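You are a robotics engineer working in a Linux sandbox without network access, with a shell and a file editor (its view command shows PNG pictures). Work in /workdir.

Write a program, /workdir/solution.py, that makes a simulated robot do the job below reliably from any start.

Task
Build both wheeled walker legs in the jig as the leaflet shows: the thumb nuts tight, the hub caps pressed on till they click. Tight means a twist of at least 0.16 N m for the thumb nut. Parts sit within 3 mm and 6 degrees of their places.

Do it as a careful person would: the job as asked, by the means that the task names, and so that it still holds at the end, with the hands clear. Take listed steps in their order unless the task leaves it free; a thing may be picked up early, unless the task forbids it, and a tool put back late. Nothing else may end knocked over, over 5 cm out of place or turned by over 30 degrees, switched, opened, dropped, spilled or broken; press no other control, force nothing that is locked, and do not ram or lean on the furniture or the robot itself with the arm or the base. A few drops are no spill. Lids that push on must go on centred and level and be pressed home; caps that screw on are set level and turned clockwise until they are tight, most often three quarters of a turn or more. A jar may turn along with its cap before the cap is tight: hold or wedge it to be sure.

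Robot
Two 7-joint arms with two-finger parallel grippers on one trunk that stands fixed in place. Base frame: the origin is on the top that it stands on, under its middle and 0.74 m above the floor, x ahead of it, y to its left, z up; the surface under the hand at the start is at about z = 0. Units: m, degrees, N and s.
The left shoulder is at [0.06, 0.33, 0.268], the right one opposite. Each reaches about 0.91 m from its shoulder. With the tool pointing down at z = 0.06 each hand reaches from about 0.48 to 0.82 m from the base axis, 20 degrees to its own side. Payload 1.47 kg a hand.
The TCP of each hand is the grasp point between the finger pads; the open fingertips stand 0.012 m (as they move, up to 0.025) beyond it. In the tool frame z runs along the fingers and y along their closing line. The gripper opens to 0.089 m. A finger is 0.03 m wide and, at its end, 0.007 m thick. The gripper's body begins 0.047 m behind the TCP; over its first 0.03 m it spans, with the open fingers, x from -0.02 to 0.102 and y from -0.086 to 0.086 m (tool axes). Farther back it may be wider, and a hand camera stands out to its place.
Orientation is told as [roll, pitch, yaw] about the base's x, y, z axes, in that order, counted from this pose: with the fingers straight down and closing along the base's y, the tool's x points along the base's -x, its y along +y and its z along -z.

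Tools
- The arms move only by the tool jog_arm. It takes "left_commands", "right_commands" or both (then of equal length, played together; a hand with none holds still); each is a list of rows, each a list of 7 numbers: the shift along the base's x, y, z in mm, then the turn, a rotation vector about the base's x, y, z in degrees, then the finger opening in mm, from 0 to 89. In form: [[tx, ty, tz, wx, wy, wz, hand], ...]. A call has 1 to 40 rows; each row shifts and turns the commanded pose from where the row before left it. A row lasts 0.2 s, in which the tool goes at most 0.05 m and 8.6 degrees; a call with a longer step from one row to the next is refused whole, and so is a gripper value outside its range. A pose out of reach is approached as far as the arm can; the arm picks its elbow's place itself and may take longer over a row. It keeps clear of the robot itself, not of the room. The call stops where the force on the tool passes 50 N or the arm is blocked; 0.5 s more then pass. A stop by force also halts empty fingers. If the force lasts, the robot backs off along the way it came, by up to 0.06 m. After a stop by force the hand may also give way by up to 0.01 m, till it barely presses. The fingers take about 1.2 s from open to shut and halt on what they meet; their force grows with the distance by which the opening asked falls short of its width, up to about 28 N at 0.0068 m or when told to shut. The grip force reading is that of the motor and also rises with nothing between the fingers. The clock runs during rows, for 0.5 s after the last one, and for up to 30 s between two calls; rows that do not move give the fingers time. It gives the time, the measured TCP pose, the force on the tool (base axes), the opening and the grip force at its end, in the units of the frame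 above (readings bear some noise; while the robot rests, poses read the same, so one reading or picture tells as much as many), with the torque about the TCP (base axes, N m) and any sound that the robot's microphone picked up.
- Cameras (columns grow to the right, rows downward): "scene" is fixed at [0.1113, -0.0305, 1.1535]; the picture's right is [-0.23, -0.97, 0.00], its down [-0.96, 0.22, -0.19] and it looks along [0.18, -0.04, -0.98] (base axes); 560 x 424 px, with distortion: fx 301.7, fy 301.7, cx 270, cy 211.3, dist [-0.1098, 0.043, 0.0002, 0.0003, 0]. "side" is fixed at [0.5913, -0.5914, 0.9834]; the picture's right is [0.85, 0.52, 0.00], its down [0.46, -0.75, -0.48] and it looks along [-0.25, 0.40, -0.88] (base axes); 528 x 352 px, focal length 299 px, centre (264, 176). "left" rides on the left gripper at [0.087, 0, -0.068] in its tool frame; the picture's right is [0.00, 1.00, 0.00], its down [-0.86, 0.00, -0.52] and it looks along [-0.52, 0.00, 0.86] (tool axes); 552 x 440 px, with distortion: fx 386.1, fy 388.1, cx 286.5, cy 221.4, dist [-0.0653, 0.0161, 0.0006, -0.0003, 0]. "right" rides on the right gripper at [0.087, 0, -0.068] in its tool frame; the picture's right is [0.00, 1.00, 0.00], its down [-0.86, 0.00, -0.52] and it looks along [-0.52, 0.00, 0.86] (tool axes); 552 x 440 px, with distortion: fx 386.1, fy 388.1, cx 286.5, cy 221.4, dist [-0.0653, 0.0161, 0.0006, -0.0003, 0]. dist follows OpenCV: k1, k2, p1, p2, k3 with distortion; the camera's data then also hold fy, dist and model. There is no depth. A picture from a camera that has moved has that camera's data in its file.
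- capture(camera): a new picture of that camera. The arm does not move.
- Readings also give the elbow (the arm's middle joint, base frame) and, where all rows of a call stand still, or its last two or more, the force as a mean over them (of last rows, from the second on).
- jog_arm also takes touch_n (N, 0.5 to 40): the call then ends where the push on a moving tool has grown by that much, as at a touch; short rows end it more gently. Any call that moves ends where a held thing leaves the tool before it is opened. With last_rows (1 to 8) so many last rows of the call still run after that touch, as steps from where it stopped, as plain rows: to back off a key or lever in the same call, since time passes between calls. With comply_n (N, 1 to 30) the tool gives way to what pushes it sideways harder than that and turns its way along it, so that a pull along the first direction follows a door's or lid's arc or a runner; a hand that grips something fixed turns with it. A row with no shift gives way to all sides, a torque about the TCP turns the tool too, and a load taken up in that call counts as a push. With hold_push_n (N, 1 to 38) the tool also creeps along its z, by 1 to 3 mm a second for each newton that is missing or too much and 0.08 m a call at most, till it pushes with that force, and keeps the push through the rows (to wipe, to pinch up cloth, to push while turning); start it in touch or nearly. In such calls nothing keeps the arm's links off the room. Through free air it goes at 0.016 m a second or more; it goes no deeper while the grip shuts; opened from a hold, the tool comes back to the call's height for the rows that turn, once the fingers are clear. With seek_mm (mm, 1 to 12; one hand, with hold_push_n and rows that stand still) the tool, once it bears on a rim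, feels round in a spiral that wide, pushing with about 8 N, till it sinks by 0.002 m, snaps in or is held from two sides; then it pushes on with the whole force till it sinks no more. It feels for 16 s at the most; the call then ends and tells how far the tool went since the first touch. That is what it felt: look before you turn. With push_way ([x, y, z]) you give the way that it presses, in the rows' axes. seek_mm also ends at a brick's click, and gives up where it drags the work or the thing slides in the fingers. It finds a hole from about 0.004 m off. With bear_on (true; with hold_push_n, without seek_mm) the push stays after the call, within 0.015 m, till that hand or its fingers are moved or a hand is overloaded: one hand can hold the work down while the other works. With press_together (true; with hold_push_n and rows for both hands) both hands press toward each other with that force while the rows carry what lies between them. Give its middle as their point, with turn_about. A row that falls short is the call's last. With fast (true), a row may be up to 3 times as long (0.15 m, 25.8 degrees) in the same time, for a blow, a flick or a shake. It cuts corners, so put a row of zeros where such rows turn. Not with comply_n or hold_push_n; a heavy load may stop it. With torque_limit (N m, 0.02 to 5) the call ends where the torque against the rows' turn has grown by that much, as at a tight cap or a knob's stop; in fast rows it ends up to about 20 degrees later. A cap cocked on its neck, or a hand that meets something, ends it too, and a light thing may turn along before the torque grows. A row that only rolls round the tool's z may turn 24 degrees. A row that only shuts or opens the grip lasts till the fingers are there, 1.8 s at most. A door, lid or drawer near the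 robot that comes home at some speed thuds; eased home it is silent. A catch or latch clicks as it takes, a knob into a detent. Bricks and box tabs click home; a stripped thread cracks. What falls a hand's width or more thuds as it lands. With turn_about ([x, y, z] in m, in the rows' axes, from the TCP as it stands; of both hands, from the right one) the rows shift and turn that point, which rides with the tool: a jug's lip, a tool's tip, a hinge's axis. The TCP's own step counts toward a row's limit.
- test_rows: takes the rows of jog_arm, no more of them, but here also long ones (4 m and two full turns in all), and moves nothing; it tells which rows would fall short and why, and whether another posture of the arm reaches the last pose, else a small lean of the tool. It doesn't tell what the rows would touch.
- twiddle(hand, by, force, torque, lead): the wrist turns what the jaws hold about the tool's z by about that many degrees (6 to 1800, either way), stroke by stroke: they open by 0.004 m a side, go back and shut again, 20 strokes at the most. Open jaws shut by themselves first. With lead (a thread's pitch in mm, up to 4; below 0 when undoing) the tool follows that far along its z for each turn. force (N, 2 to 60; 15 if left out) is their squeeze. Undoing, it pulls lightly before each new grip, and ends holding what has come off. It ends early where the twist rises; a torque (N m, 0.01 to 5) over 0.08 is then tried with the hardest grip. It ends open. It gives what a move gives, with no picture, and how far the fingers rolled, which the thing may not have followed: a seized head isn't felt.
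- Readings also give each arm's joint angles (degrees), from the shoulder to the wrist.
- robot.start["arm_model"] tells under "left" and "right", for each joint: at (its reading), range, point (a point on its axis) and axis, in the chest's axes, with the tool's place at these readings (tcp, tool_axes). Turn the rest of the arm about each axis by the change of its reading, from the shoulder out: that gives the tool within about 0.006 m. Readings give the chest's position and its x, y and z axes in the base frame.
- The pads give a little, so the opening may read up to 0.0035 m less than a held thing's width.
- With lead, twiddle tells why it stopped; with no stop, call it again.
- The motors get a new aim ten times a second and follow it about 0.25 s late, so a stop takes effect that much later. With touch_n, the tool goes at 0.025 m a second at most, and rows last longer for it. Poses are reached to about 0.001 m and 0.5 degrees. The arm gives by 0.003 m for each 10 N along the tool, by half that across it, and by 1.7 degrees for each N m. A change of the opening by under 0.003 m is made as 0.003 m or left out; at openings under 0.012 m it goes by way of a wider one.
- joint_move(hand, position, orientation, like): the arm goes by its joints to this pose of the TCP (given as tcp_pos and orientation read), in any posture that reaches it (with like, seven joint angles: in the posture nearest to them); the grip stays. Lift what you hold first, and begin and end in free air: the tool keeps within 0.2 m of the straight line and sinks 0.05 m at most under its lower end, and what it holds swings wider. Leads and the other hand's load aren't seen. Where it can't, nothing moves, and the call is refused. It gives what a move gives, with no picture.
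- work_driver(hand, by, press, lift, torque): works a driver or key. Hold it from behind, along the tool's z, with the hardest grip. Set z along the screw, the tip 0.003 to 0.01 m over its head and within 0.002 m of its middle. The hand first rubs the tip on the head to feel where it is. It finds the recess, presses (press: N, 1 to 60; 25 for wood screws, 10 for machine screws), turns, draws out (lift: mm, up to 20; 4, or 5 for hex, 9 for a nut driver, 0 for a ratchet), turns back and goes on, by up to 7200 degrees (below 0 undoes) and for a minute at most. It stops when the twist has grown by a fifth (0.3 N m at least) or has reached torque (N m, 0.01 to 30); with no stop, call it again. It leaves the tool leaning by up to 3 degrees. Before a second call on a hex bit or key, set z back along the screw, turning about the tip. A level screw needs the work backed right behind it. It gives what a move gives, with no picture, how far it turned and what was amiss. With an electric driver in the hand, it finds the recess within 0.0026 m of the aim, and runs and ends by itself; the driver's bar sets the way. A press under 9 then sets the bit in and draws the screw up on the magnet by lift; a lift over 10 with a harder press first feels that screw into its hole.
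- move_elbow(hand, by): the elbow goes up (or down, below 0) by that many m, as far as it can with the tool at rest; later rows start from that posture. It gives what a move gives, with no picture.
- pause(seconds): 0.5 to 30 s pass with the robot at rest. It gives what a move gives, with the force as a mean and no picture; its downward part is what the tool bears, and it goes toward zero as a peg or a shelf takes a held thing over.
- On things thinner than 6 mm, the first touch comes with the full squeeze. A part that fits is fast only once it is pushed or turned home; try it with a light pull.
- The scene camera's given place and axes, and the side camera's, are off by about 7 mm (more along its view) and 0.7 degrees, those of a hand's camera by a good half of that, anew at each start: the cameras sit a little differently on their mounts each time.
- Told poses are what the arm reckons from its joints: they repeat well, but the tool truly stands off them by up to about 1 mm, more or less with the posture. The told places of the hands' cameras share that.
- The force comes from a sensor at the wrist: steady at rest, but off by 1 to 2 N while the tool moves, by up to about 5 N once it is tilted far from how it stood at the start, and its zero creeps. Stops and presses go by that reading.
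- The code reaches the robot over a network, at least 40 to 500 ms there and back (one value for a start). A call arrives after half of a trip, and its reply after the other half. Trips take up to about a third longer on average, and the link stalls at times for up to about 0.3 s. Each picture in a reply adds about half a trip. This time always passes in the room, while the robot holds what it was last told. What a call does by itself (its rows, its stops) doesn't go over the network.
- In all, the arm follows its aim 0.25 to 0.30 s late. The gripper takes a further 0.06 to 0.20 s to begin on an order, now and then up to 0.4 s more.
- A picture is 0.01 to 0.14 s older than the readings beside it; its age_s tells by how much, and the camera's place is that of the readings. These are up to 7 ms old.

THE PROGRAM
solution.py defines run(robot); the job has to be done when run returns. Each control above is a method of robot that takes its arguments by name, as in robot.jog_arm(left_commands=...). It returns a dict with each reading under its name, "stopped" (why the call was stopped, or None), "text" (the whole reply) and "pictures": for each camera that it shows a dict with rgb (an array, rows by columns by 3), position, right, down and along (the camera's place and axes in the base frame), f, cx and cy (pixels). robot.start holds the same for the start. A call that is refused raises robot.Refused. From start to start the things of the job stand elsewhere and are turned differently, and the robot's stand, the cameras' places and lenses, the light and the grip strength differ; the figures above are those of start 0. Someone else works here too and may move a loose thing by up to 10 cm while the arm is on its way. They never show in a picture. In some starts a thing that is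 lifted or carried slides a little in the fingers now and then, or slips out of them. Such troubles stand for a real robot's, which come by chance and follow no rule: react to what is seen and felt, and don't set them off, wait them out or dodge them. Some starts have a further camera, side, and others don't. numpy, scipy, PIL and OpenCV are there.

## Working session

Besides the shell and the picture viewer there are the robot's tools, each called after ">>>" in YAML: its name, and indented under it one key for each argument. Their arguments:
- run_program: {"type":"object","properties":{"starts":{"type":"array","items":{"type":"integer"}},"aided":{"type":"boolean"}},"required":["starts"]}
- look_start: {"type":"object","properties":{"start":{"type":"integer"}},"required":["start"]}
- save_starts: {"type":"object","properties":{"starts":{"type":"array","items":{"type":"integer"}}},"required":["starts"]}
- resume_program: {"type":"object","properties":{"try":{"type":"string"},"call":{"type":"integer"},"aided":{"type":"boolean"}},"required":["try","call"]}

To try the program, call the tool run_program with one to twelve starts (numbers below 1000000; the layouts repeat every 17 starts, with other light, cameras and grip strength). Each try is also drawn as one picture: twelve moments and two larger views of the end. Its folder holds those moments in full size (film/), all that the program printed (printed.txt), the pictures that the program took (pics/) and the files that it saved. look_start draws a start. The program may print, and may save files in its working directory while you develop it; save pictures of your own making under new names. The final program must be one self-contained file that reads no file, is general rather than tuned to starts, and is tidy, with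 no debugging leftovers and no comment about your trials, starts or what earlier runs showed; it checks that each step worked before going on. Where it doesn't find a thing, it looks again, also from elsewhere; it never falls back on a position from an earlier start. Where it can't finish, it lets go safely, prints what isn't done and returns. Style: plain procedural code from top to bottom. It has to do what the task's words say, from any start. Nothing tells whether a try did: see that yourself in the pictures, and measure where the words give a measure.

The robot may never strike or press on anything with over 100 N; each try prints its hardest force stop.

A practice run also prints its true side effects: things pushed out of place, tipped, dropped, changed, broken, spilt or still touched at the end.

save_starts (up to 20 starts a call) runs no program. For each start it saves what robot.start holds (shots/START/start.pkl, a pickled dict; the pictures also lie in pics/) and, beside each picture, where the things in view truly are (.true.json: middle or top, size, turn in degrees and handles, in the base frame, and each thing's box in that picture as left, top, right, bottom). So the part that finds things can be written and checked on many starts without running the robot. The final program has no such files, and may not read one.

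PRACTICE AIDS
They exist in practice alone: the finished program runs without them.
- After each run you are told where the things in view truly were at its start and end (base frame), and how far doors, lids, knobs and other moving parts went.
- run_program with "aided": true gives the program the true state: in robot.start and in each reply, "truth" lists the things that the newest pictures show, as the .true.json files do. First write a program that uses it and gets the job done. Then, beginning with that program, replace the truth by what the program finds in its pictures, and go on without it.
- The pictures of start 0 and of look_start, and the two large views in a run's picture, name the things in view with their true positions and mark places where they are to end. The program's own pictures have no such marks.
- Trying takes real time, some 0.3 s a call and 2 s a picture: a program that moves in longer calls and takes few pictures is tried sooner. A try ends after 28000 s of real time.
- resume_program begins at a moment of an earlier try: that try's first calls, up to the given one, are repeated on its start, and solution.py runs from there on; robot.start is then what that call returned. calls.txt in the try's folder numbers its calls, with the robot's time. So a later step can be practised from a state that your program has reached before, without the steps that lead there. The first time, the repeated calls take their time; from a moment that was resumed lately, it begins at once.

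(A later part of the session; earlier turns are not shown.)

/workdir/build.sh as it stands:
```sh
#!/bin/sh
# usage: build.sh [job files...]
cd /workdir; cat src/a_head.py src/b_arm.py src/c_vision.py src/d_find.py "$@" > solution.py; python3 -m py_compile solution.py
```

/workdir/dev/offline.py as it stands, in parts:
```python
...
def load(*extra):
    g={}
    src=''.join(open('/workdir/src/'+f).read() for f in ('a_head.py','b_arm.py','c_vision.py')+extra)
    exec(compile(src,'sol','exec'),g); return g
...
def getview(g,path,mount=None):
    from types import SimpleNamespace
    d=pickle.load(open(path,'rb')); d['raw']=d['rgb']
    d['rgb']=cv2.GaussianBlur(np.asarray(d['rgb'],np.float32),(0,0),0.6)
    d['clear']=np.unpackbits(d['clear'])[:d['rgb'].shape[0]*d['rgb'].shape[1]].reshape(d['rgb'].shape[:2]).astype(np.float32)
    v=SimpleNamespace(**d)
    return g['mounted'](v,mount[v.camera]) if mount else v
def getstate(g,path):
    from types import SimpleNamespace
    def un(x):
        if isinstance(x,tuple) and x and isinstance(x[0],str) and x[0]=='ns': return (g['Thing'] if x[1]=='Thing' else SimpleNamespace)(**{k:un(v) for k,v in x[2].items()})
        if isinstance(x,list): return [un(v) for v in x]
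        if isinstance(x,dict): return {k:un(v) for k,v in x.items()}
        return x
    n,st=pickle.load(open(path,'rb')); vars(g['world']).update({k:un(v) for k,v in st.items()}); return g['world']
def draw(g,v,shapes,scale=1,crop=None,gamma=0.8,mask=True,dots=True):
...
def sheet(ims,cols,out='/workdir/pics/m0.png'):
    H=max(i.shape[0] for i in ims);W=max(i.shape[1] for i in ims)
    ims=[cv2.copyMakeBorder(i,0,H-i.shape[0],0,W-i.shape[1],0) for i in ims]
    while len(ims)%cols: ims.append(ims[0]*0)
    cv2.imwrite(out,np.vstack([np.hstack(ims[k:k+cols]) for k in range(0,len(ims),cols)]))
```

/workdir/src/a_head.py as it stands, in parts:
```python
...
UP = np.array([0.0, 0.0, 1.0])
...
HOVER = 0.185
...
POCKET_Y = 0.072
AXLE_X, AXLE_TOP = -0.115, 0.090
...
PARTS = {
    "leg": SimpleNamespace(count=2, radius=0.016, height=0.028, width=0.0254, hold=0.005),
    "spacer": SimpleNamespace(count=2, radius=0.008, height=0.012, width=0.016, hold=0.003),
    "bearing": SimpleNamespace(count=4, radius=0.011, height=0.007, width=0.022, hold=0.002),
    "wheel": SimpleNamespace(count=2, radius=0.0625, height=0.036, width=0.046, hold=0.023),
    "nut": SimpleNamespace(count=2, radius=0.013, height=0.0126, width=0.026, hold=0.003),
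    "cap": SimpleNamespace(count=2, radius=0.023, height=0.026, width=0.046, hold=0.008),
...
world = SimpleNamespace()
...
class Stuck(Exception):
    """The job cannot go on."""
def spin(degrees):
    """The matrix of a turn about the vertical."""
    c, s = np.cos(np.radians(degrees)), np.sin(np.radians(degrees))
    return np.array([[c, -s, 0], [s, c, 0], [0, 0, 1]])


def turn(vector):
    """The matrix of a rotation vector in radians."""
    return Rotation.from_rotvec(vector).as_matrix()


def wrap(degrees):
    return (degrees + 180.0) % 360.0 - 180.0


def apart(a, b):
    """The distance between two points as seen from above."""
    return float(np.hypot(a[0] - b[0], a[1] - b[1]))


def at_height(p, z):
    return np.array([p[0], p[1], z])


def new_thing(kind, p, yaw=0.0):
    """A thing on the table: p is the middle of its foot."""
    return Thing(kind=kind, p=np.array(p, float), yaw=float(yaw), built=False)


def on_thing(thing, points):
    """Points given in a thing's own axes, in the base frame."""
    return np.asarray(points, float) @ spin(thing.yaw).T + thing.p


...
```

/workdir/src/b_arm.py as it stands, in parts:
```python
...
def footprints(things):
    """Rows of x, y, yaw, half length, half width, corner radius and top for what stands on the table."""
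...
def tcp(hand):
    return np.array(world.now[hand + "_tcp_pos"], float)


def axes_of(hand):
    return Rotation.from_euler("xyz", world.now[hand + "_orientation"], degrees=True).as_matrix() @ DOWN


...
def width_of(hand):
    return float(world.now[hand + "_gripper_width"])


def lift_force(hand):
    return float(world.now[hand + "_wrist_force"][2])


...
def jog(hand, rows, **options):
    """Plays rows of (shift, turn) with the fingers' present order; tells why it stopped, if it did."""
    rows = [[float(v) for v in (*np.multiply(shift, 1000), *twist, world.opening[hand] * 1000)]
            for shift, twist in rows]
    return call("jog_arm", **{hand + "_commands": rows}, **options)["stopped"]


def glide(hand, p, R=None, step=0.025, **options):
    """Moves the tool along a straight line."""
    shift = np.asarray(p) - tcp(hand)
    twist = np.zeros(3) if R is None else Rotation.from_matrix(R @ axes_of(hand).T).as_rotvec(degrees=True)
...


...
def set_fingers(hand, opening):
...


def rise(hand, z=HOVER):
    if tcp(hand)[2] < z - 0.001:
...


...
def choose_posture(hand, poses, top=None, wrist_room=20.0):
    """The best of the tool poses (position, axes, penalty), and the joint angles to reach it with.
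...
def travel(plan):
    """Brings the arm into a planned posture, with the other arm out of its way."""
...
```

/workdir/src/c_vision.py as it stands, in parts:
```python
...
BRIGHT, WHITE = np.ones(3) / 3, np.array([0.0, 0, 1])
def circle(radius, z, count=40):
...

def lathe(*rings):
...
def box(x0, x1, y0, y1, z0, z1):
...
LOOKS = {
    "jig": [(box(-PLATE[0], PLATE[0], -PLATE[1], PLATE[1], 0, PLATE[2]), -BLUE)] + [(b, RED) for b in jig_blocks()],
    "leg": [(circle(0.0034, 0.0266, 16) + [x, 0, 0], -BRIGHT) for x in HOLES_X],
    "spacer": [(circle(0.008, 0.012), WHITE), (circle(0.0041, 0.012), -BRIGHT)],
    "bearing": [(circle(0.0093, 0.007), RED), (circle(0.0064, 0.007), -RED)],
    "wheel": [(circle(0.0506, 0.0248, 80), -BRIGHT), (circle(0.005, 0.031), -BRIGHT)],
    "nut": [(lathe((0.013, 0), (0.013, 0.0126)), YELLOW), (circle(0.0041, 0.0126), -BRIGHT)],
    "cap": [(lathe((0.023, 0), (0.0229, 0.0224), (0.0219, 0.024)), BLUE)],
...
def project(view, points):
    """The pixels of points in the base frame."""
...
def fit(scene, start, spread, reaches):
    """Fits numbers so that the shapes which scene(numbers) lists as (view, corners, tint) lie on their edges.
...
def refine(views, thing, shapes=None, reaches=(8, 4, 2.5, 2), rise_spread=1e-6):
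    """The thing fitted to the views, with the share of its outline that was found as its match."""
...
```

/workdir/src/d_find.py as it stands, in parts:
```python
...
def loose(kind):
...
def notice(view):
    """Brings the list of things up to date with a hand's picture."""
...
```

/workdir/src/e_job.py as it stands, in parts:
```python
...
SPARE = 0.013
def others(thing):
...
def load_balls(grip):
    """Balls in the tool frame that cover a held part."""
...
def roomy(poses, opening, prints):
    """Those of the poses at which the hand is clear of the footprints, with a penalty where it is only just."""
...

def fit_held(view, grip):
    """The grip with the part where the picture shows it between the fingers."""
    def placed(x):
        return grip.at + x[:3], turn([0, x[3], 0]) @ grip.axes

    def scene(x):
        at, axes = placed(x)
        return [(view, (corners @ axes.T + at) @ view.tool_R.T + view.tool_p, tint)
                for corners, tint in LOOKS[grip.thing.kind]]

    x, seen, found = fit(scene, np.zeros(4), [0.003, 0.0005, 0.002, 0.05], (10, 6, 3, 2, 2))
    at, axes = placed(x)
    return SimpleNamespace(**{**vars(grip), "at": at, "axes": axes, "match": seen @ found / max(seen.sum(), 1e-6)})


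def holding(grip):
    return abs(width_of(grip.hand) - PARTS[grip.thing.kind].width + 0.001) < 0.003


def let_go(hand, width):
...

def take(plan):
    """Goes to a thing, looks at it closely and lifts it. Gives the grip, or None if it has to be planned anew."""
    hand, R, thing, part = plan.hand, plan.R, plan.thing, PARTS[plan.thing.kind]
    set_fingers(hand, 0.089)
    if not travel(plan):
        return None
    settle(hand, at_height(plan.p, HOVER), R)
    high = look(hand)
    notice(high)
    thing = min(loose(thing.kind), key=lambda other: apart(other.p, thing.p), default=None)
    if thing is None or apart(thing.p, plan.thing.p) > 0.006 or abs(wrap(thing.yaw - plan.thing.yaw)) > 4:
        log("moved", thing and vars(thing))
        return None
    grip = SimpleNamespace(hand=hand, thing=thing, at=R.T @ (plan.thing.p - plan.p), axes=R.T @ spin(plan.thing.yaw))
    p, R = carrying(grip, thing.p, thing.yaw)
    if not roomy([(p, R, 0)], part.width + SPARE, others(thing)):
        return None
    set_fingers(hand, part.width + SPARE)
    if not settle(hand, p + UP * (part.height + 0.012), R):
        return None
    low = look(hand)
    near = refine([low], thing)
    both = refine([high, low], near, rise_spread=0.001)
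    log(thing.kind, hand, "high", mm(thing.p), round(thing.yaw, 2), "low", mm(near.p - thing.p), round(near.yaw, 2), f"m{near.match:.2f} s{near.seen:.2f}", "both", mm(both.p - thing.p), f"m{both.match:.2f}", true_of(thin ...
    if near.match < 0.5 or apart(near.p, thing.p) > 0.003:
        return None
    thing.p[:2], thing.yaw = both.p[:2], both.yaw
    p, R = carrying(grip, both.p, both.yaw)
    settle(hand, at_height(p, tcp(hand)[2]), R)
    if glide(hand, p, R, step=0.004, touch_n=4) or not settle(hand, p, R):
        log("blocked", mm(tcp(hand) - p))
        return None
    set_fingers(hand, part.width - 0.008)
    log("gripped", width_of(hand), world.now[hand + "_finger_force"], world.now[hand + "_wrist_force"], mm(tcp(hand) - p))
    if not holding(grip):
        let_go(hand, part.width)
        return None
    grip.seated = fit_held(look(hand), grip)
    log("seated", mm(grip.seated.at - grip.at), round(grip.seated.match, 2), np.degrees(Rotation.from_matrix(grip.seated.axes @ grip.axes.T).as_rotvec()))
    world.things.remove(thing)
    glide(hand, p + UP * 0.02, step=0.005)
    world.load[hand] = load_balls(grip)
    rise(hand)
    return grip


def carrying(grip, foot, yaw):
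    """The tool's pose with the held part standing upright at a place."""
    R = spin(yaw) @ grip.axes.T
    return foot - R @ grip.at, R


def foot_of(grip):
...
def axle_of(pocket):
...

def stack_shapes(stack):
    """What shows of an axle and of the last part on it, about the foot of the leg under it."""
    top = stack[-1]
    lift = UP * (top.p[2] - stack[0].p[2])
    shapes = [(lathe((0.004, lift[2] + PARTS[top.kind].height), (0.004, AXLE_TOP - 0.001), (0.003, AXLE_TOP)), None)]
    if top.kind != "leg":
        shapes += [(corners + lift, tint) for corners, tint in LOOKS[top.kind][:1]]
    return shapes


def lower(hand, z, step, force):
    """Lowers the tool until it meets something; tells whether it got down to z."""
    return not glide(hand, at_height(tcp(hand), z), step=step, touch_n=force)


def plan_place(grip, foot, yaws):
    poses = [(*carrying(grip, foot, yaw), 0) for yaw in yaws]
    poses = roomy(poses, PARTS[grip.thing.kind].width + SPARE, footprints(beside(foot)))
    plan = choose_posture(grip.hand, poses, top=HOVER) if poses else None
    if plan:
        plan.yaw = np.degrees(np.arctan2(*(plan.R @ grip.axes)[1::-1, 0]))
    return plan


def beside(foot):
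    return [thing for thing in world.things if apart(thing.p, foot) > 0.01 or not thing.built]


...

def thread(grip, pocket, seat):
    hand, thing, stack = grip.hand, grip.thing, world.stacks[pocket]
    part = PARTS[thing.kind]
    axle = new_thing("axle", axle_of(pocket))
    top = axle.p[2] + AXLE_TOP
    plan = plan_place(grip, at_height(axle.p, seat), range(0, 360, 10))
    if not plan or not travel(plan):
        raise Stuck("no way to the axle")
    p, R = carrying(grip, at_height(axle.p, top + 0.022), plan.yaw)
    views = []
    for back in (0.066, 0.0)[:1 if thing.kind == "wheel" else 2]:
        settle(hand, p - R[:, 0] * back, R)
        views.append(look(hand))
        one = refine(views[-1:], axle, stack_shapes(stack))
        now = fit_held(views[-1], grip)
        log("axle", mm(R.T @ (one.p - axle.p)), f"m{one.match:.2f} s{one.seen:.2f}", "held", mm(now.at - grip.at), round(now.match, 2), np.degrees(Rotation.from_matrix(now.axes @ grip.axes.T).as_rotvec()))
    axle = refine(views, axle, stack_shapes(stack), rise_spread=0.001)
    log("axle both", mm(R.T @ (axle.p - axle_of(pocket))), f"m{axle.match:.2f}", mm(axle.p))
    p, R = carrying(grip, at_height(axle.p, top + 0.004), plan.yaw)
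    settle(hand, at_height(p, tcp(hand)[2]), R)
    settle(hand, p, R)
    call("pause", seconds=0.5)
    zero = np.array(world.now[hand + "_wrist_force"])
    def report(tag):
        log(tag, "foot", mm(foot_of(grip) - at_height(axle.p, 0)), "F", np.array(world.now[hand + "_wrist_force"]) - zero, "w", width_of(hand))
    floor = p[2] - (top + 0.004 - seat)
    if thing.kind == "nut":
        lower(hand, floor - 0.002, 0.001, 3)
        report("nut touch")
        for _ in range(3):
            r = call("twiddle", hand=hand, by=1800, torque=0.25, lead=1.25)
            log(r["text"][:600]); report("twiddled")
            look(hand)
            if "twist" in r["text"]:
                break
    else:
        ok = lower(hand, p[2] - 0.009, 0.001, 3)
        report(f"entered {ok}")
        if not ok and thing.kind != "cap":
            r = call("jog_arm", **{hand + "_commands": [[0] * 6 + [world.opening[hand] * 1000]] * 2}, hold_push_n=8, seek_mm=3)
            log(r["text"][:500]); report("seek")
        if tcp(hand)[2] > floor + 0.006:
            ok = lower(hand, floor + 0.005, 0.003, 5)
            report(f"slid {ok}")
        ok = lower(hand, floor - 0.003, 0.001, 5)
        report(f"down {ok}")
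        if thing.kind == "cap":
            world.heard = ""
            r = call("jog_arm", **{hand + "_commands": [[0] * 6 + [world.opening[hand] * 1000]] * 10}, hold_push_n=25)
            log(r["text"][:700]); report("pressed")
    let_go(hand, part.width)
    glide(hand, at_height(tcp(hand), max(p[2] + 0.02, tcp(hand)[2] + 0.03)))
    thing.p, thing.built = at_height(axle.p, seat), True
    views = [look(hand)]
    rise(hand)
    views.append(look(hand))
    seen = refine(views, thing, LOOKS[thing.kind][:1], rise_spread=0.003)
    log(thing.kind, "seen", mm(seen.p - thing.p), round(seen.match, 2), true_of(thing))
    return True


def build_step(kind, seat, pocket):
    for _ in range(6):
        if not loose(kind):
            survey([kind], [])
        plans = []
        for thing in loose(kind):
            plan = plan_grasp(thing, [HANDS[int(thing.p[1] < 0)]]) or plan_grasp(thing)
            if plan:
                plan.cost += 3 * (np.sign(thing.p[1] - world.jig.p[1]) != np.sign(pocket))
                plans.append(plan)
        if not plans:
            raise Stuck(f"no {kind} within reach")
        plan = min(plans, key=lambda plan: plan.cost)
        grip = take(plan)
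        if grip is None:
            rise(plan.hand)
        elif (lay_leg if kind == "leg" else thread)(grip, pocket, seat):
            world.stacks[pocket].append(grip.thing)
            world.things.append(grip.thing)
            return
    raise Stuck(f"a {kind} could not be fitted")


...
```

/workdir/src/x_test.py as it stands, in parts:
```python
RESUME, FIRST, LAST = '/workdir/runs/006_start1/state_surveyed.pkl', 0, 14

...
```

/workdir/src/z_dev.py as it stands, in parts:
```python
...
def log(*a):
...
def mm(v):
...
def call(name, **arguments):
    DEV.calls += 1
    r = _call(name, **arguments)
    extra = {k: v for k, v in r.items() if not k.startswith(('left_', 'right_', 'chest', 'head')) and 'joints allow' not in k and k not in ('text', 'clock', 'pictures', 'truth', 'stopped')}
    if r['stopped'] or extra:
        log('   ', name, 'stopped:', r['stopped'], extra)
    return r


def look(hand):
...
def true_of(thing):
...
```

View /workdir/pics/m0.png

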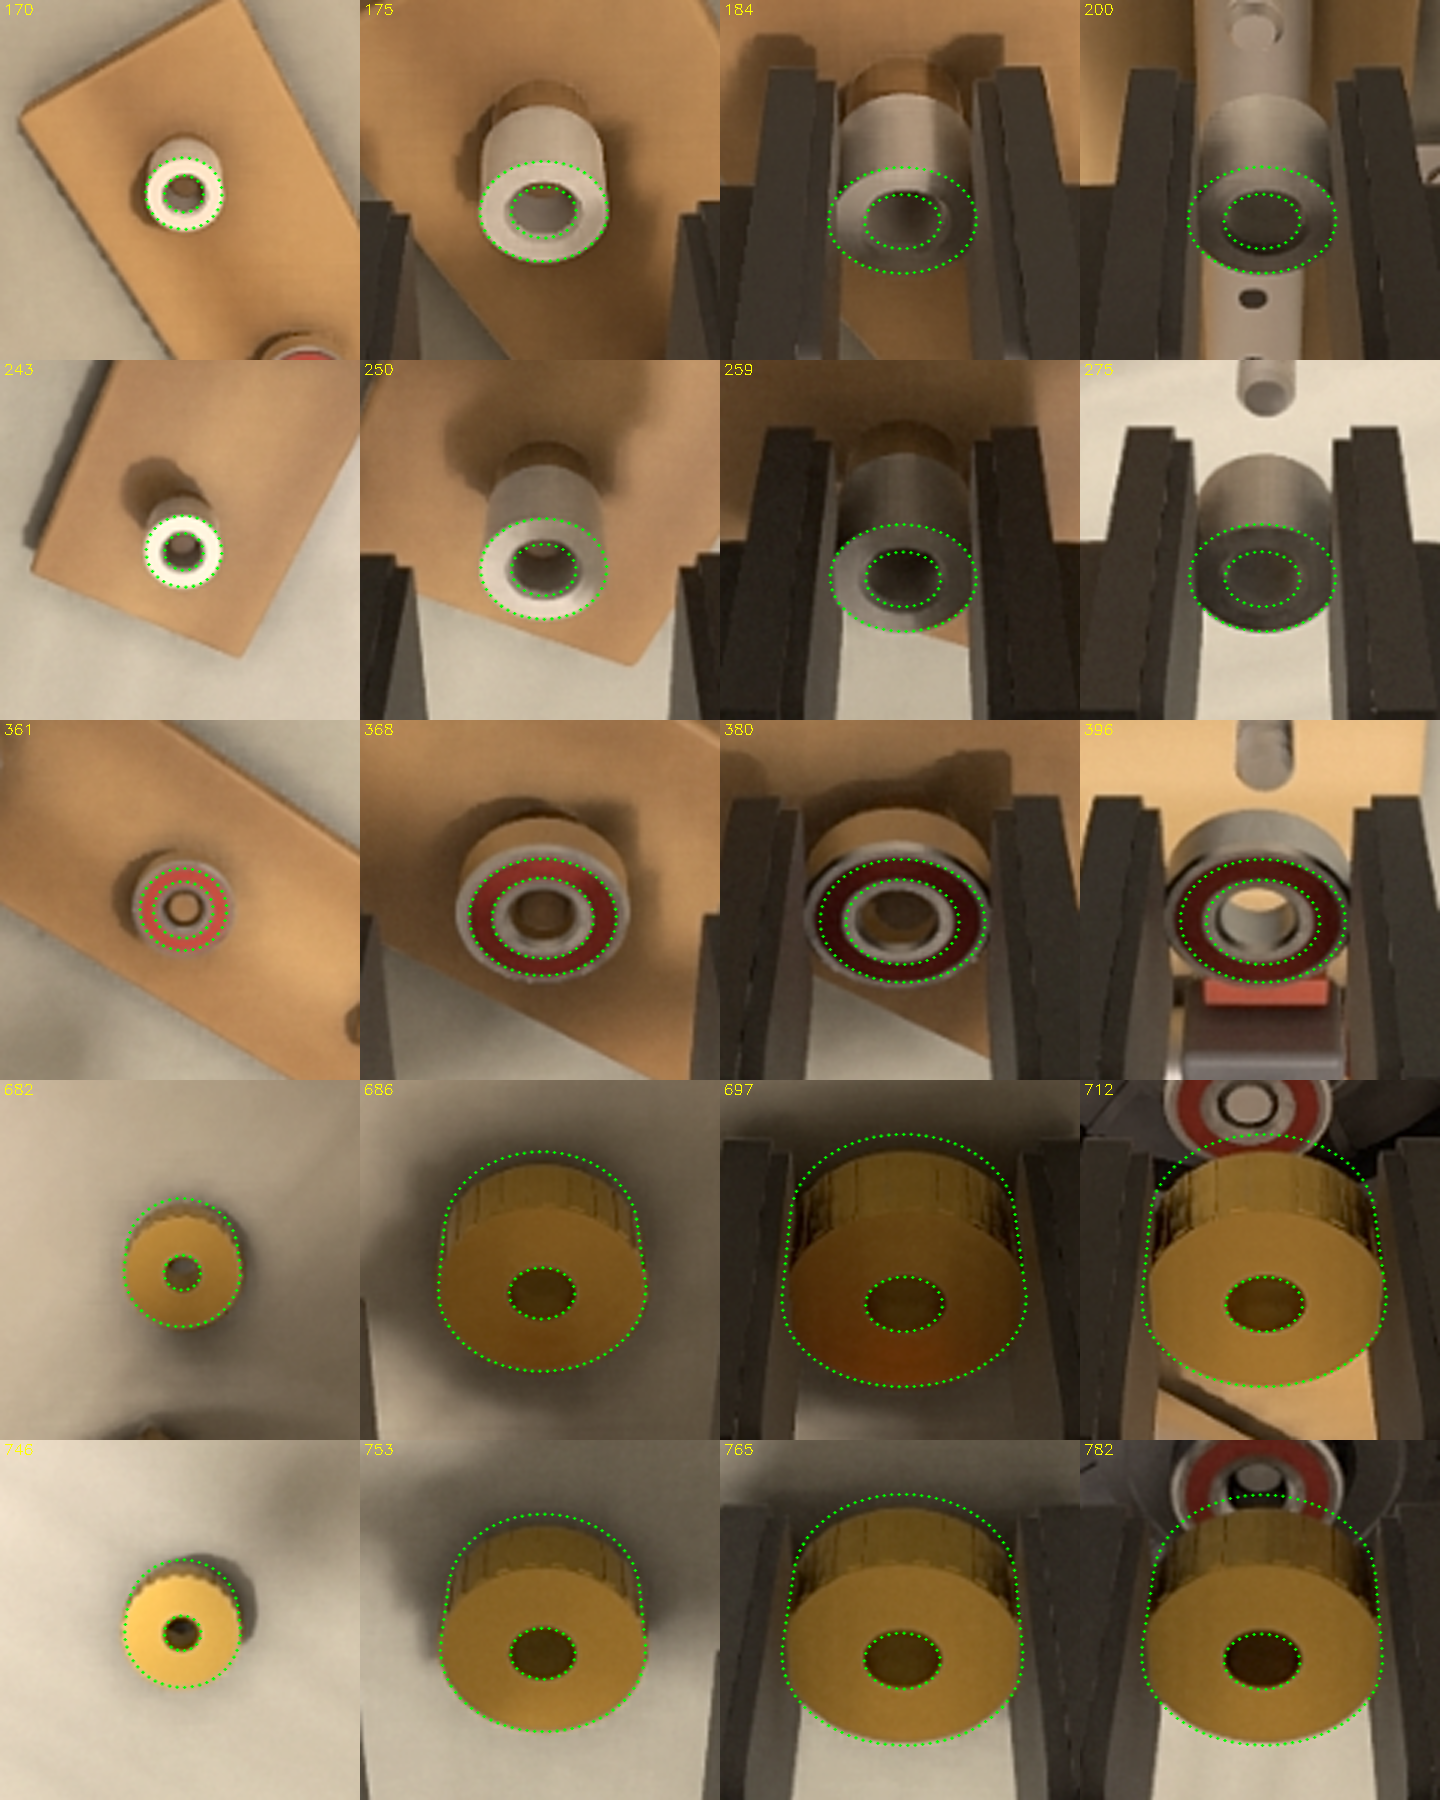

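```bash
cd /workdir; python3 - <<'E'
s=open('src/c_vision.py').read()
s=s.replace("""[(circle(0.008, 0.012), WHITE), (circle(0.0041, 0.012), -BRIGHT)]""","""[(lathe((0.0079, 0), (0.0079, 0.012)), None), (circle(0.0045, 0.012), -BRIGHT)]""")
s=s.replace("""lathe((0.013, 0), (0.013, 0.0126))""","""lathe((0.0128, 0.003), (0.0128, 0.0126))""")
open('src/c_vision.py','w').write(s)
E
cat > dev/t19.py <<'E'
from offline import *
g=load('d_find.py','e_job.py'); globals().update(g)
run='/workdir/runs/007_start1'
w=getstate(g,run+'/state_2.pkl')
V=lambda n:getview(g,f'{run}/view_{n:04d}.pkl')
ims=[]
blk=box(-0.020,0.020,-0.016,0.016,0.028,0.028)
for n,pk,top in [(194,1,0),(200,1,0),(269,-1,0),(275,-1,0),(328,1,1),(334,1,1),(390,-1,1),(396,-1,1)]:
    v=V(n); leg=w.stacks[pk*POCKET_Y][0]
    f=refine([v],leg,reaches=(4,2.5,2)); a=new_thing('axle',on_thing(f,(AXLE_X,0,0)),f.yaw)
    rod=lathe((0.004,0.028+0.012*top),(0.004,0.089),(0.003,0.09))
    sh=[rod,blk,circle(0.003,0.09)]+([lathe((0.0079,0.028),(0.0079,0.04))] if top else [])
    b=refine([v],a,[(rod,None)],reaches=(4,2.5,2)); c=refine([v],a,[(blk,None)],reaches=(4,2.5,2))
    print(n,v.camera,'holes',(a.p*1000).round(2),f'm{f.match:.2f} s{f.seen:.2f}','rod',(b.p*1000).round(2),f'm{b.match:.2f}','block',(c.p*1000).round(2),f'm{c.match:.2f}')
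    ims.append(draw(g,v,[on_thing(a,c) for c in sh],2.5,(project(v,a.p+UP*0.055),80),mask=False))
for n,p in [(446,(.398,.1406,0)),(453,(.398,.1406,0)),(465,(.398,.1406,0)),(491,(.2755,.012,.046))]:
    v=V(n); f=refine([v],new_thing('wheel',p),LOOKS['wheel'][:1]); r=120 if n==446 else 200
    ims.append(draw(g,v,[on_thing(f,c) for c,_ in LOOKS['wheel']]+[on_thing(f,circle(0.0192,0.0356)),on_thing(f,circle(0.0112,0.0356)),on_thing(f,circle(0.0466,0.0238))],200/r,(project(v,f.p+UP*0.03),r),mask=False,gamma=0.6))
sheet(ims,4)
E
cd dev; python3 t19.py
```

```text
194 left holes [274.93  12.38  12.  ] m0.69 s1.00 rod [275.14  12.41  12.  ] m0.78 block [274.43  12.4   12.  ] m0.85
200 left holes [274.94  12.2   12.  ] m0.80 s1.00 rod [275.09  12.17  12.  ] m0.72 block [275.95  12.26  12.  ] m0.71
269 right holes [ 275.12 -132.36   12.  ] m0.00 s0.00 rod [ 275.12 -132.68   12.  ] m0.63 block [ 275.56 -132.79   12.  ] m0.85
275 right holes [ 275.12 -132.36   12.  ] m0.00 s0.00 rod [ 275.91 -132.57   12.  ] m0.89 block [ 276.55 -131.82   12.  ] m0.61
328 left holes [275.2   13.08  12.  ] m0.00 s0.00 rod [275.89  11.99  12.  ] m0.84 block [276.32  12.06  12.  ] m0.86
334 left holes [275.2   13.08  12.  ] m0.00 s0.00 rod [276.8  12.3  12. ] m0.73 block [277.05  12.74  12.  ] m0.72
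390 right holes [ 274.12 -132.39   12.  ] m1.00 s0.40 rod [ 274.19 -132.87   12.  ] m0.60 block [ 274.02 -133.06   12.  ] m0.64
396 right holes [ 274.33 -132.62   12.  ] m1.00 s0.60 rod [ 274.65 -133.     12.  ] m0.80 block [ 274.26 -133.2    12.  ] m0.50
```

View /workdir/pics/m0.png

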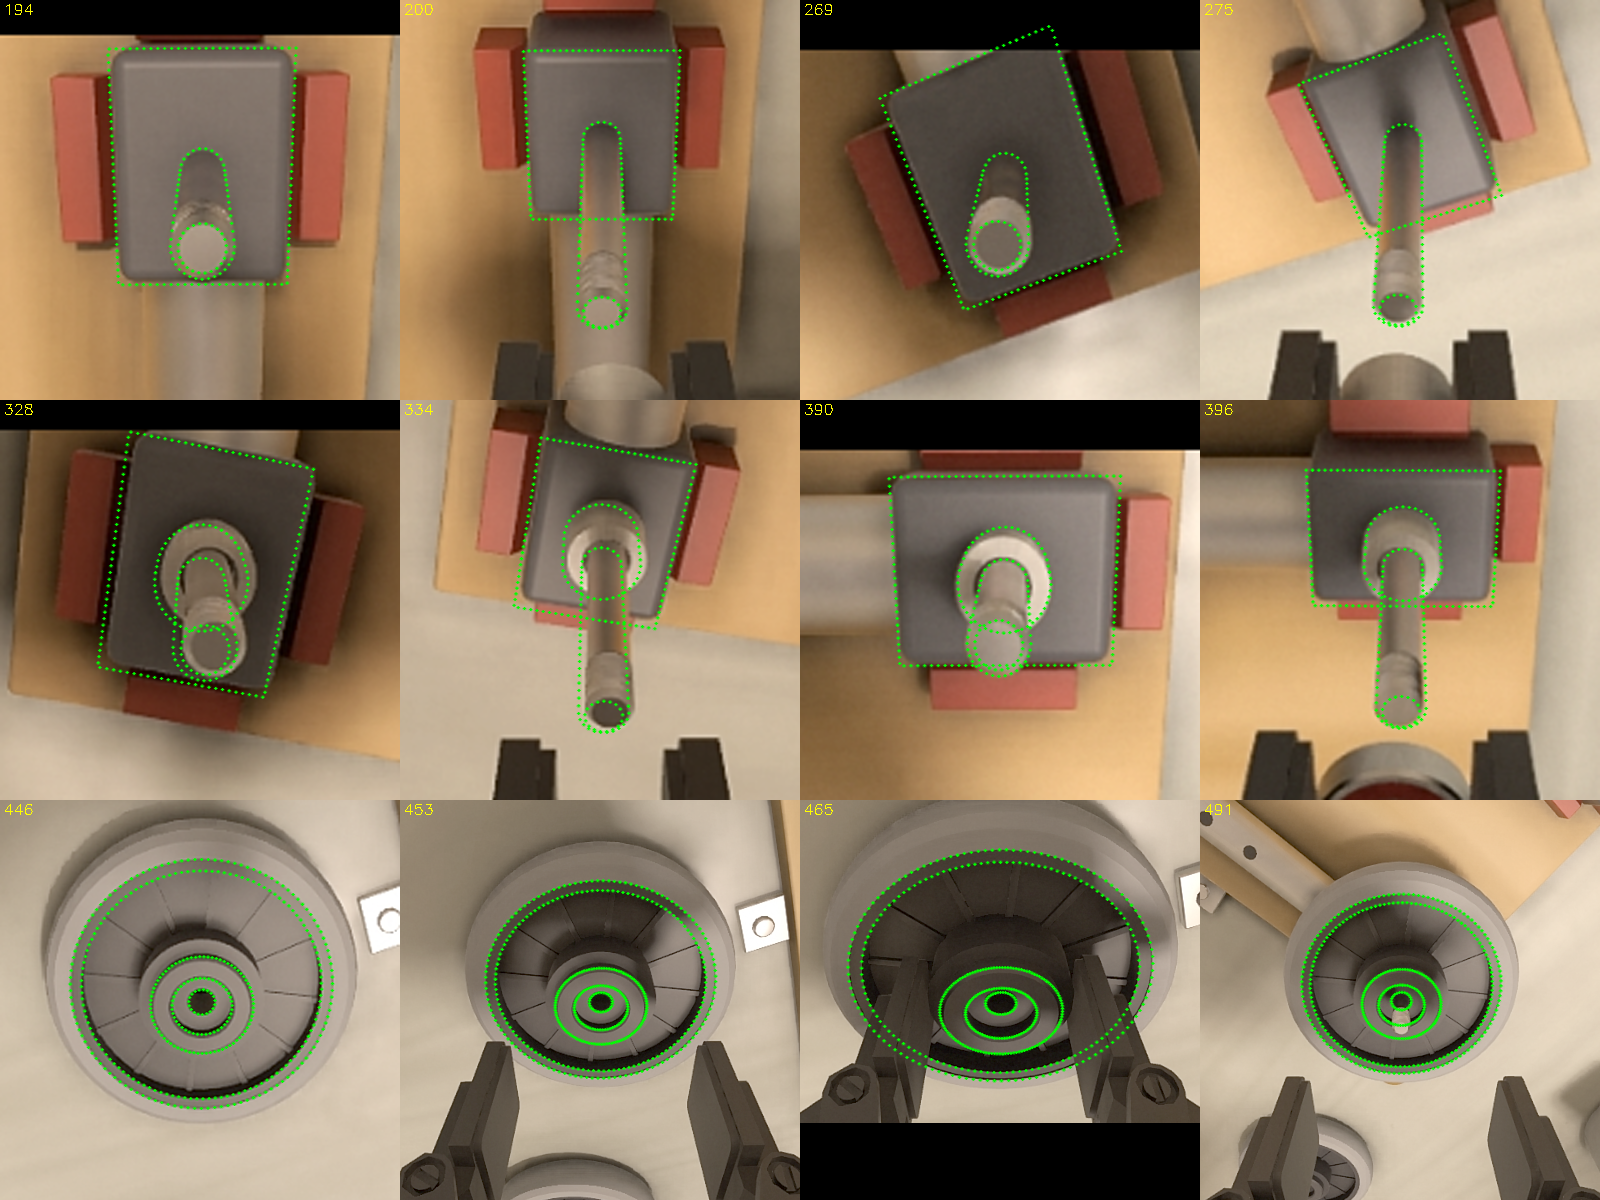

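```bash
cd /workdir; python3 - <<'E'
s=open('src/c_vision.py').read()
s=s.replace("(circle(0.005, 0.031), -BRIGHT)","(circle(0.005, 0.0305), -BRIGHT)")
open('src/c_vision.py','w').write(s)
s=open('src/a_head.py').read()
s=s.replace('height=0.007, width=0.022, hold=0.002','height=0.007, width=0.022, hold=0.0012').replace('height=0.0126, width=0.026, hold=0.003','height=0.0126, width=0.026, hold=0.0035')
open('src/a_head.py','w').write(s)

s=open('src/e_job.py').read()
a=s.index("def fit_held"); b=s.index("def holding")
s=s[:a]+'''def fit_held(view, grip, spread=(0.003, 0.0005, 1e-6, 1e-6)):
    """The grip with the part where the picture shows it between the fingers."""
    def placed(x):
        return grip.at + x[:3], turn([0, x[3], 0]) @ grip.axes

    def scene(x):
        at, axes = placed(x)
        return [(view, (corners @ axes.T + at) @ view.tool_R.T + view.tool_p, tint)
                for corners, tint in LOOKS[grip.thing.kind]]

    x, seen, found = fit(scene, np.zeros(4), spread, (6, 3, 2, 2))
    at, axes = placed(x)
    return SimpleNamespace(**{**vars(grip), "at": at, "axes": axes, "match": seen @ found / max(seen.sum(), 1e-6)})


'''+s[b:]
a=s.index("def take(plan)"); b=s.index("def carrying")
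s=s[:a]+'''def take(plan):
    """Goes to a thing, looks at it closely and lifts it. Gives the grip, or None if it has to be planned anew."""
    hand, R, thing, part = plan.hand, plan.R, plan.thing, PARTS[plan.thing.kind]
    set_fingers(hand, 0.089)
    if not travel(plan):
        return None
    high = look(hand)
    notice(high)
    thing = min(loose(thing.kind), key=lambda other: apart(other.p, thing.p), default=None)
    if thing is None or apart(thing.p, plan.thing.p) > 0.006 or abs(wrap(thing.yaw - plan.thing.yaw)) > 4:
        log("moved", thing and vars(thing))
        return None
    grip = SimpleNamespace(hand=hand, thing=thing, at=R.T @ (plan.thing.p - plan.p), axes=R.T @ spin(plan.thing.yaw))
    p, R = carrying(grip, thing.p, thing.yaw)
    if not roomy([(p, R, 0)], part.width + SPARE, others(thing)):
        return None
    world.opening[hand] = part.width + SPARE
    if glide(hand, p + UP * (part.height + 0.010), R):
        return None
    low = look(hand)
    near = refine([low], thing)
    both = refine([high, low], near, rise_spread=0.0005)
    log(thing.kind, hand, "high", mm(thing.p), round(thing.yaw, 2), "low", mm(near.p - thing.p), round(near.yaw, 2), f"m{near.match:.2f} s{near.seen:.2f}", "both", mm(both.p - thing.p), f"m{both.match:.2f}", true_of(thing))
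    if near.match < 0.5 or apart(near.p, thing.p) > 0.003:
        return None
    thing.p[:2], thing.yaw = both.p[:2], both.yaw
    p, R = carrying(grip, both.p, both.yaw)
    if not descend(hand, p, R, 0.003, 4):
        log("blocked", mm(tcp(hand) - p))
        return None
    set_fingers(hand, part.width - 0.008)
    log("gripped", width_of(hand), world.now[hand + "_finger_force"], world.now[hand + "_wrist_force"], mm(tcp(hand) - p))
    if not holding(grip):
        let_go(hand, part.width)
        return None
    view = look(hand)
    grip.at = view.tool_R.T @ (both.p - view.tool_p) * [1, 0, 1]
    seated = fit_held(view, grip)
    log("seated", mm(grip.at), mm(seated.at - grip.at), round(seated.match, 2))
    world.things.remove(thing)
    stopped = jog(hand, [(UP * rise, np.zeros(3)) for rise in (0.002, 0.004, 0.006, 0.010)])
    log("lifted", stopped, width_of(hand), world.now[hand + "_wrist_force"])
    world.load[hand] = load_balls(grip)
    rise(hand)
    if not holding(grip):
        log("LOST", width_of(hand))
        let_go(hand, part.width)
        notice(look(hand))
        return None
    return grip


def descend(hand, p, R, step, force):
    """Goes down to a pose and corrects the way halfway; tells whether it got there without meeting anything."""
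    for share in (0.4, 1.0):
        goal = at_height(p, tcp(hand)[2] + share * (p[2] - tcp(hand)[2]))
        if glide(hand, goal, R, step=step, touch_n=force):
            return False
        log("   descend", mm(tcp(hand) - goal))
    return True


'''+s[b:]
a=s.index("def stack_shapes"); b=s.index("def lower(")
s=s[:a]+'''def stack_shapes(stack):
    """What shows of an axle and of the last part on it, about the foot of the leg under it."""
    top = stack[-1]
    lift = UP * (top.p[2] - stack[0].p[2])
    shapes = [(lathe((0.004, lift[2] + PARTS[top.kind].height), (0.004, AXLE_TOP - 0.0015), (0.0029, AXLE_TOP)), None),
              (circle(0.0029, AXLE_TOP), None)]
    if top.kind != "leg":
        shapes += [(corners + lift, tint) for corners, tint in LOOKS[top.kind][:1]]
    return shapes


'''+s[b:]
a=s.index("def plan_place"); b=s.index("def beside")
s=s[:a]+'''def plan_place(grip, foot, yaws):
    poses = [(*carrying(grip, foot, yaw), 0) for yaw in yaws]
    poses = roomy(poses, PARTS[grip.thing.kind].width + SPARE, footprints(beside(foot)))
    plan = choose_posture(grip.hand, poses, top=HOVER, wrist_room=100 if grip.thing.kind == "nut" else 20) if poses else None
    if plan:
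        plan.yaw = np.degrees(np.arctan2(*(plan.R @ grip.axes)[1::-1, 0]))
    return plan


'''+s[b:]
a=s.index("def thread("); b=s.index("def build_step")
s=s[:a]+'''def thread(grip, pocket, seat):
    hand, thing, stack = grip.hand, grip.thing, world.stacks[pocket]
    part = PARTS[thing.kind]
    axle = new_thing("axle", axle_of(pocket))
    top = axle.p[2] + AXLE_TOP
    plan = plan_place(grip, at_height(axle.p, seat), range(0, 360, 10))
    if not plan or not travel(plan):
        raise Stuck("no way to the axle")
    p, R = carrying(grip, at_height(axle.p, top + 0.022), plan.yaw)
    views = []
    for back in (0.062, 0.0)[:1 if thing.kind == "wheel" else 2]:
        glide(hand, p - R[:, 0] * back, R)
        before = tcp(hand)
        views.append(look(hand))
        one = refine(views[-1:], axle, stack_shapes(stack), reaches=(6, 3, 2, 2))
        now = fit_held(views[-1], grip)
        log("axle", mm(R.T @ (one.p - axle.p)), f"m{one.match:.2f} s{one.seen:.2f}", "held", mm(now.at - grip.at), round(now.match, 2), "drift", mm(tcp(hand) - before))
    if thing.kind == "wheel":
        glide(hand, p, R)
    axle = refine(views, axle, stack_shapes(stack), reaches=(6, 3, 2, 2), rise_spread=0.0005)
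    log("axle both", mm(R.T @ (axle.p - axle_of(pocket))), f"m{axle.match:.2f}", mm(axle.p))
    for over in (0.014, 0.008, 0.003):
        p, R = carrying(grip, at_height(axle.p, top + over), plan.yaw)
        glide(hand, p, R, step=0.004)
        log("   approach", mm(tcp(hand) - p), np.round(Rotation.from_matrix(R @ axes_of(hand).T).as_rotvec(degrees=True), 2))
    zero = np.array(world.now[hand + "_wrist_force"])
    def report(tag):
        log(tag, "foot", mm(foot_of(grip) - at_height(axle.p, 0)), "F", np.array(world.now[hand + "_wrist_force"]) - zero, "T", world.now[hand + "_wrist_torque"], "w", width_of(hand))
    def text(r):
        return " | ".join(l for l in r["text"].split("\\n") if not l.startswith(("left_", "right_", "chest", "head", "clock")))
    floor = p[2] - (top + 0.003 - seat)
    still = [(np.zeros(3), np.zeros(3))]
    if thing.kind == "nut":
        lower(hand, floor - 0.002, 0.001, 3)
        report("nut touch")
        look(hand)
        for _ in range(5):
            r = call("twiddle", hand=hand, by=1800, torque=0.25, lead=1.25)
            log(text(r)); report("twiddled")
            look(hand); log(true_of(new_thing("nut", axle.p)))
            if r["stopped"] or "twist" in r["text"]:
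                break
    elif thing.kind == "bearing" and pocket > 0:
        for k in range(6):
            jog(hand, [(-UP * 0.001, np.zeros(3))] * 2)
            report("step")
            if lift_force(hand) - zero[2] > 25 or tcp(hand)[2] < floor:
                break
        while tcp(hand)[2] > floor - 0.001 and lift_force(hand) - zero[2] < 25:
            jog(hand, [(-UP * 0.001, np.zeros(3))] * int(np.clip((tcp(hand)[2] - floor) / 0.002, 2, 10)))
            report("step")
        log("held", mm(fit_held(look(hand), grip).at - grip.at))
    elif thing.kind == "bearing":
        ok = lower(hand, p[2] - 0.009, 0.001, 3)
        report(f"entered {ok}")
        for _ in range(2):
            jog(hand, still * 15, hold_push_n=18)
            log(text(world.now)); report("pushed")
        log("held", mm(fit_held(look(hand), grip).at - grip.at))
    else:
        ok = lower(hand, p[2] - 0.009, 0.001, 3)
        report(f"entered {ok}")
        if not ok and thing.kind != "cap":
            jog(hand, still * 2, hold_push_n=8, seek_mm=3)
            log(text(world.now)); report("seek")
        if tcp(hand)[2] > floor + 0.006:
            ok = lower(hand, floor + 0.005, 0.004, 5)
            report(f"slid {ok}")
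        ok = lower(hand, floor - 0.003, 0.001, 5)
        report(f"down {ok}")
        for force in (15,) if thing.kind == "wheel" else (15, 25, 35) if thing.kind == "cap" else ():
            jog(hand, still * 8, hold_push_n=force)
            log(text(world.now)); report("pressed")
    let_go(hand, part.width)
    glide(hand, at_height(tcp(hand), max(p[2] + 0.02, tcp(hand)[2] + 0.03)))
    thing.p, thing.built = at_height(axle.p, seat), True
    views = [look(hand)]
    rise(hand)
    views.append(look(hand))
    seen = refine(views, thing, LOOKS[thing.kind][:1], rise_spread=0.003)
    log(thing.kind, "seen", mm(seen.p - thing.p), round(seen.match, 2), true_of(thing))
    return True


'''+s[b:]
open('src/e_job.py','w').write(s)
s=open('src/x_test.py').read()
s=s.replace("'/workdir/runs/006_start1/state_surveyed.pkl', 0, 14","'/workdir/runs/007_start1/state_4.pkl', 4, 10")
open('src/x_test.py','w').write(s)
s=open('src/z_dev.py').read()
s=s.replace("""        log('   ', name, 'stopped:', r['stopped'], extra)""","""        log('   ', name, 'stopped:', (r['stopped'] or '')[:70], {k: v for k, v in extra.items() if not k.startswith('stopped')})""")
open('src/z_dev.py','w').write(s)
E
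./build.sh src/e_job.py src/z_dev.py src/x_test.py
```

```text
(no output)
```

>>> resume_program:
  try: "007_start1"
  call: 294
  aided: true

```text
start 1: the program crashed; ended at 935 s after 293 calls; force stops 1, the hardest at 50 N; side effects: none; picture: runs/008_start1/film.png
truly, at the start (base frame, m): walker leg middle [0.397, -0.22, 0.045], turned -88.0 degrees; spacer middle [0.443, 0.304, 0.026], turned -90.0 degrees; ball bearing middle [0.444, 0.362, 0.024], turned -90.0 degrees; walker wheel middle [0.206, 0.231, 0.018], turned -154.0 degrees; ball bearing middle [0.444, 0.42, 0.024], turned -90.0 degrees; walker leg middle [0.423, -0.298, 0.045], turned -87.0 degrees; spacer middle [0.435, -0.371, 0.026], turned -94.0 degrees; ball bearing middle [0.431, -0.429, 0.024], turned -94.0 degrees; walker wheel middle [0.398, 0.141, 0.018], turned -117.0 degrees; ball bearing middle [0.426, -0.487, 0.024], turned -94.0 degrees; thumb nut middle [0.217, 0.089, 0.006], turned 112.0 degrees; hub cap middle [0.677, 0.299, 0.013], turned 150.0 degrees; thumb nut middle [0.271, -0.474, 0.006], turned -174.0 degrees; hub cap middle [0.548, -0.374, 0.013], turned -5.0 degrees; walker leaflet middle [0.679, -0.06, 0.133], turned -90.0 degrees; right parts board middle [0.431, -0.429, 0.013], turned -94.0 degrees
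truly, at the end (base frame, m): walker leg middle [0.391, -0.132, 0.057], turned -90.0 degrees; ball bearing middle [0.376, 0.364, 0.004], turned -113.0 degrees; walker wheel middle [0.277, -0.132, 0.091], turned 136.0 degrees; ball bearing middle [0.274, 0.08, 0.024], turned 180.0 degrees; walker leg middle [0.39, 0.044, 0.027], turned 80.0 degrees; ball bearing middle [0.276, -0.132, 0.075], turned -25.0 degrees; walker wheel middle [0.279, 0.091, 0.042], turned -166.0 degrees; ball bearing middle [0.275, 0.018, 0.058], turned -60.0 degrees; thumb nut middle [0.217, 0.089, 0.006], turned 112.0 degrees; hub cap middle [0.677, 0.299, 0.013], turned 150.0 degrees; thumb nut middle [0.271, -0.474, 0.006], turned -174.0 degrees; hub cap middle [0.548, -0.374, 0.013], turned -5.0 degrees; left parts board middle [0.444, 0.362, 0.013], turned -90.0 degrees
 so far': '1, the hardest at 50 N'}
[554 t857 r1825]     joint_move stopped:  {'stops so far': '1, the hardest at 50 N'}
[555 t859 r1827]     pause stopped:  {'stops so far': '1, the hardest at 50 N'}
[557 t864 r1837]     joint_move stopped:  {'stops so far': '1, the hardest at 50 N'}
[558 t865 r1839]     pause stopped:  {'stops so far': '1, the hardest at 50 N'}
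[560 t869 r1848]     joint_move stopped:  {'stops so far': '1, the hardest at 50 N'}
[561 t870 r1850]     pause stopped:  {'stops so far': '1, the hardest at 50 N'}
[563 t874 r1858]     joint_move stopped:  {'stops so far': '1, the hardest at 50 N'}
[564 t876 r1861]     joint_move stopped:  {'stops so far': '1, the hardest at 50 N'}
[565 t877 r1862]     pause stopped:  {'stops so far': '1, the hardest at 50 N'}
[567 t883 r1875]     joint_move stopped:  {'stops so far': '1, the hardest at 50 N'}
[568 t884 r1877]     pause stopped:  {'stops so far': '1, the hardest at 50 N'}
[570 t890 r1886]     joint_move stopped:  {'stops so far': '1, the hardest at 50 N'}
[571 t893 r1890]     joint_move stopped:  {'stops so far': '1, the hardest at 50 N'}
[572 t894 r1892]     pause stopped:  {'stops so far': '1, the hardest at 50 N'}
[574 t900 r1902]     joint_move stopped:  {'stops so far': '1, the hardest at 50 N'}
[575 t906 r1910]     joint_move stopped:  {'stops so far': '1, the hardest at 50 N'}
[576 t907 r1912]     pause stopped:  {'stops so far': '1, the hardest at 50 N'}
[578 t916 r1923]     joint_move stopped:  {'stops so far': '1, the hardest at 50 N'}
[579 t919 r1926]     joint_move stopped:  {'stops so far': '1, the hardest at 50 N'}
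[580 t920 r1928]     pause stopped:  {'stops so far': '1, the hardest at 50 N'}
[582 t926 r1936]     joint_move stopped:  {'stops so far': '1, the hardest at 50 N'}
[583 t927 r1938]     pause stopped:  {'stops so far': '1, the hardest at 50 N'}
[585 t933 r1948]     joint_move stopped:  {'stops so far': '1, the hardest at 50 N'}
[586 t934 r1949]     pause stopped:  {'stops so far': '1, the hardest at 50 N'}
Traceback (most recent call last):
  File "solution.py", line 1394, in run
    build_step(*todo[k])
    ~~~~~~~~~~^^^^^^^^^^
  File "solution.py", line 1270, in build_step
    raise Stuck(f"no {kind} within reach")
<run_path>.Stuck: no bearing within reach
```

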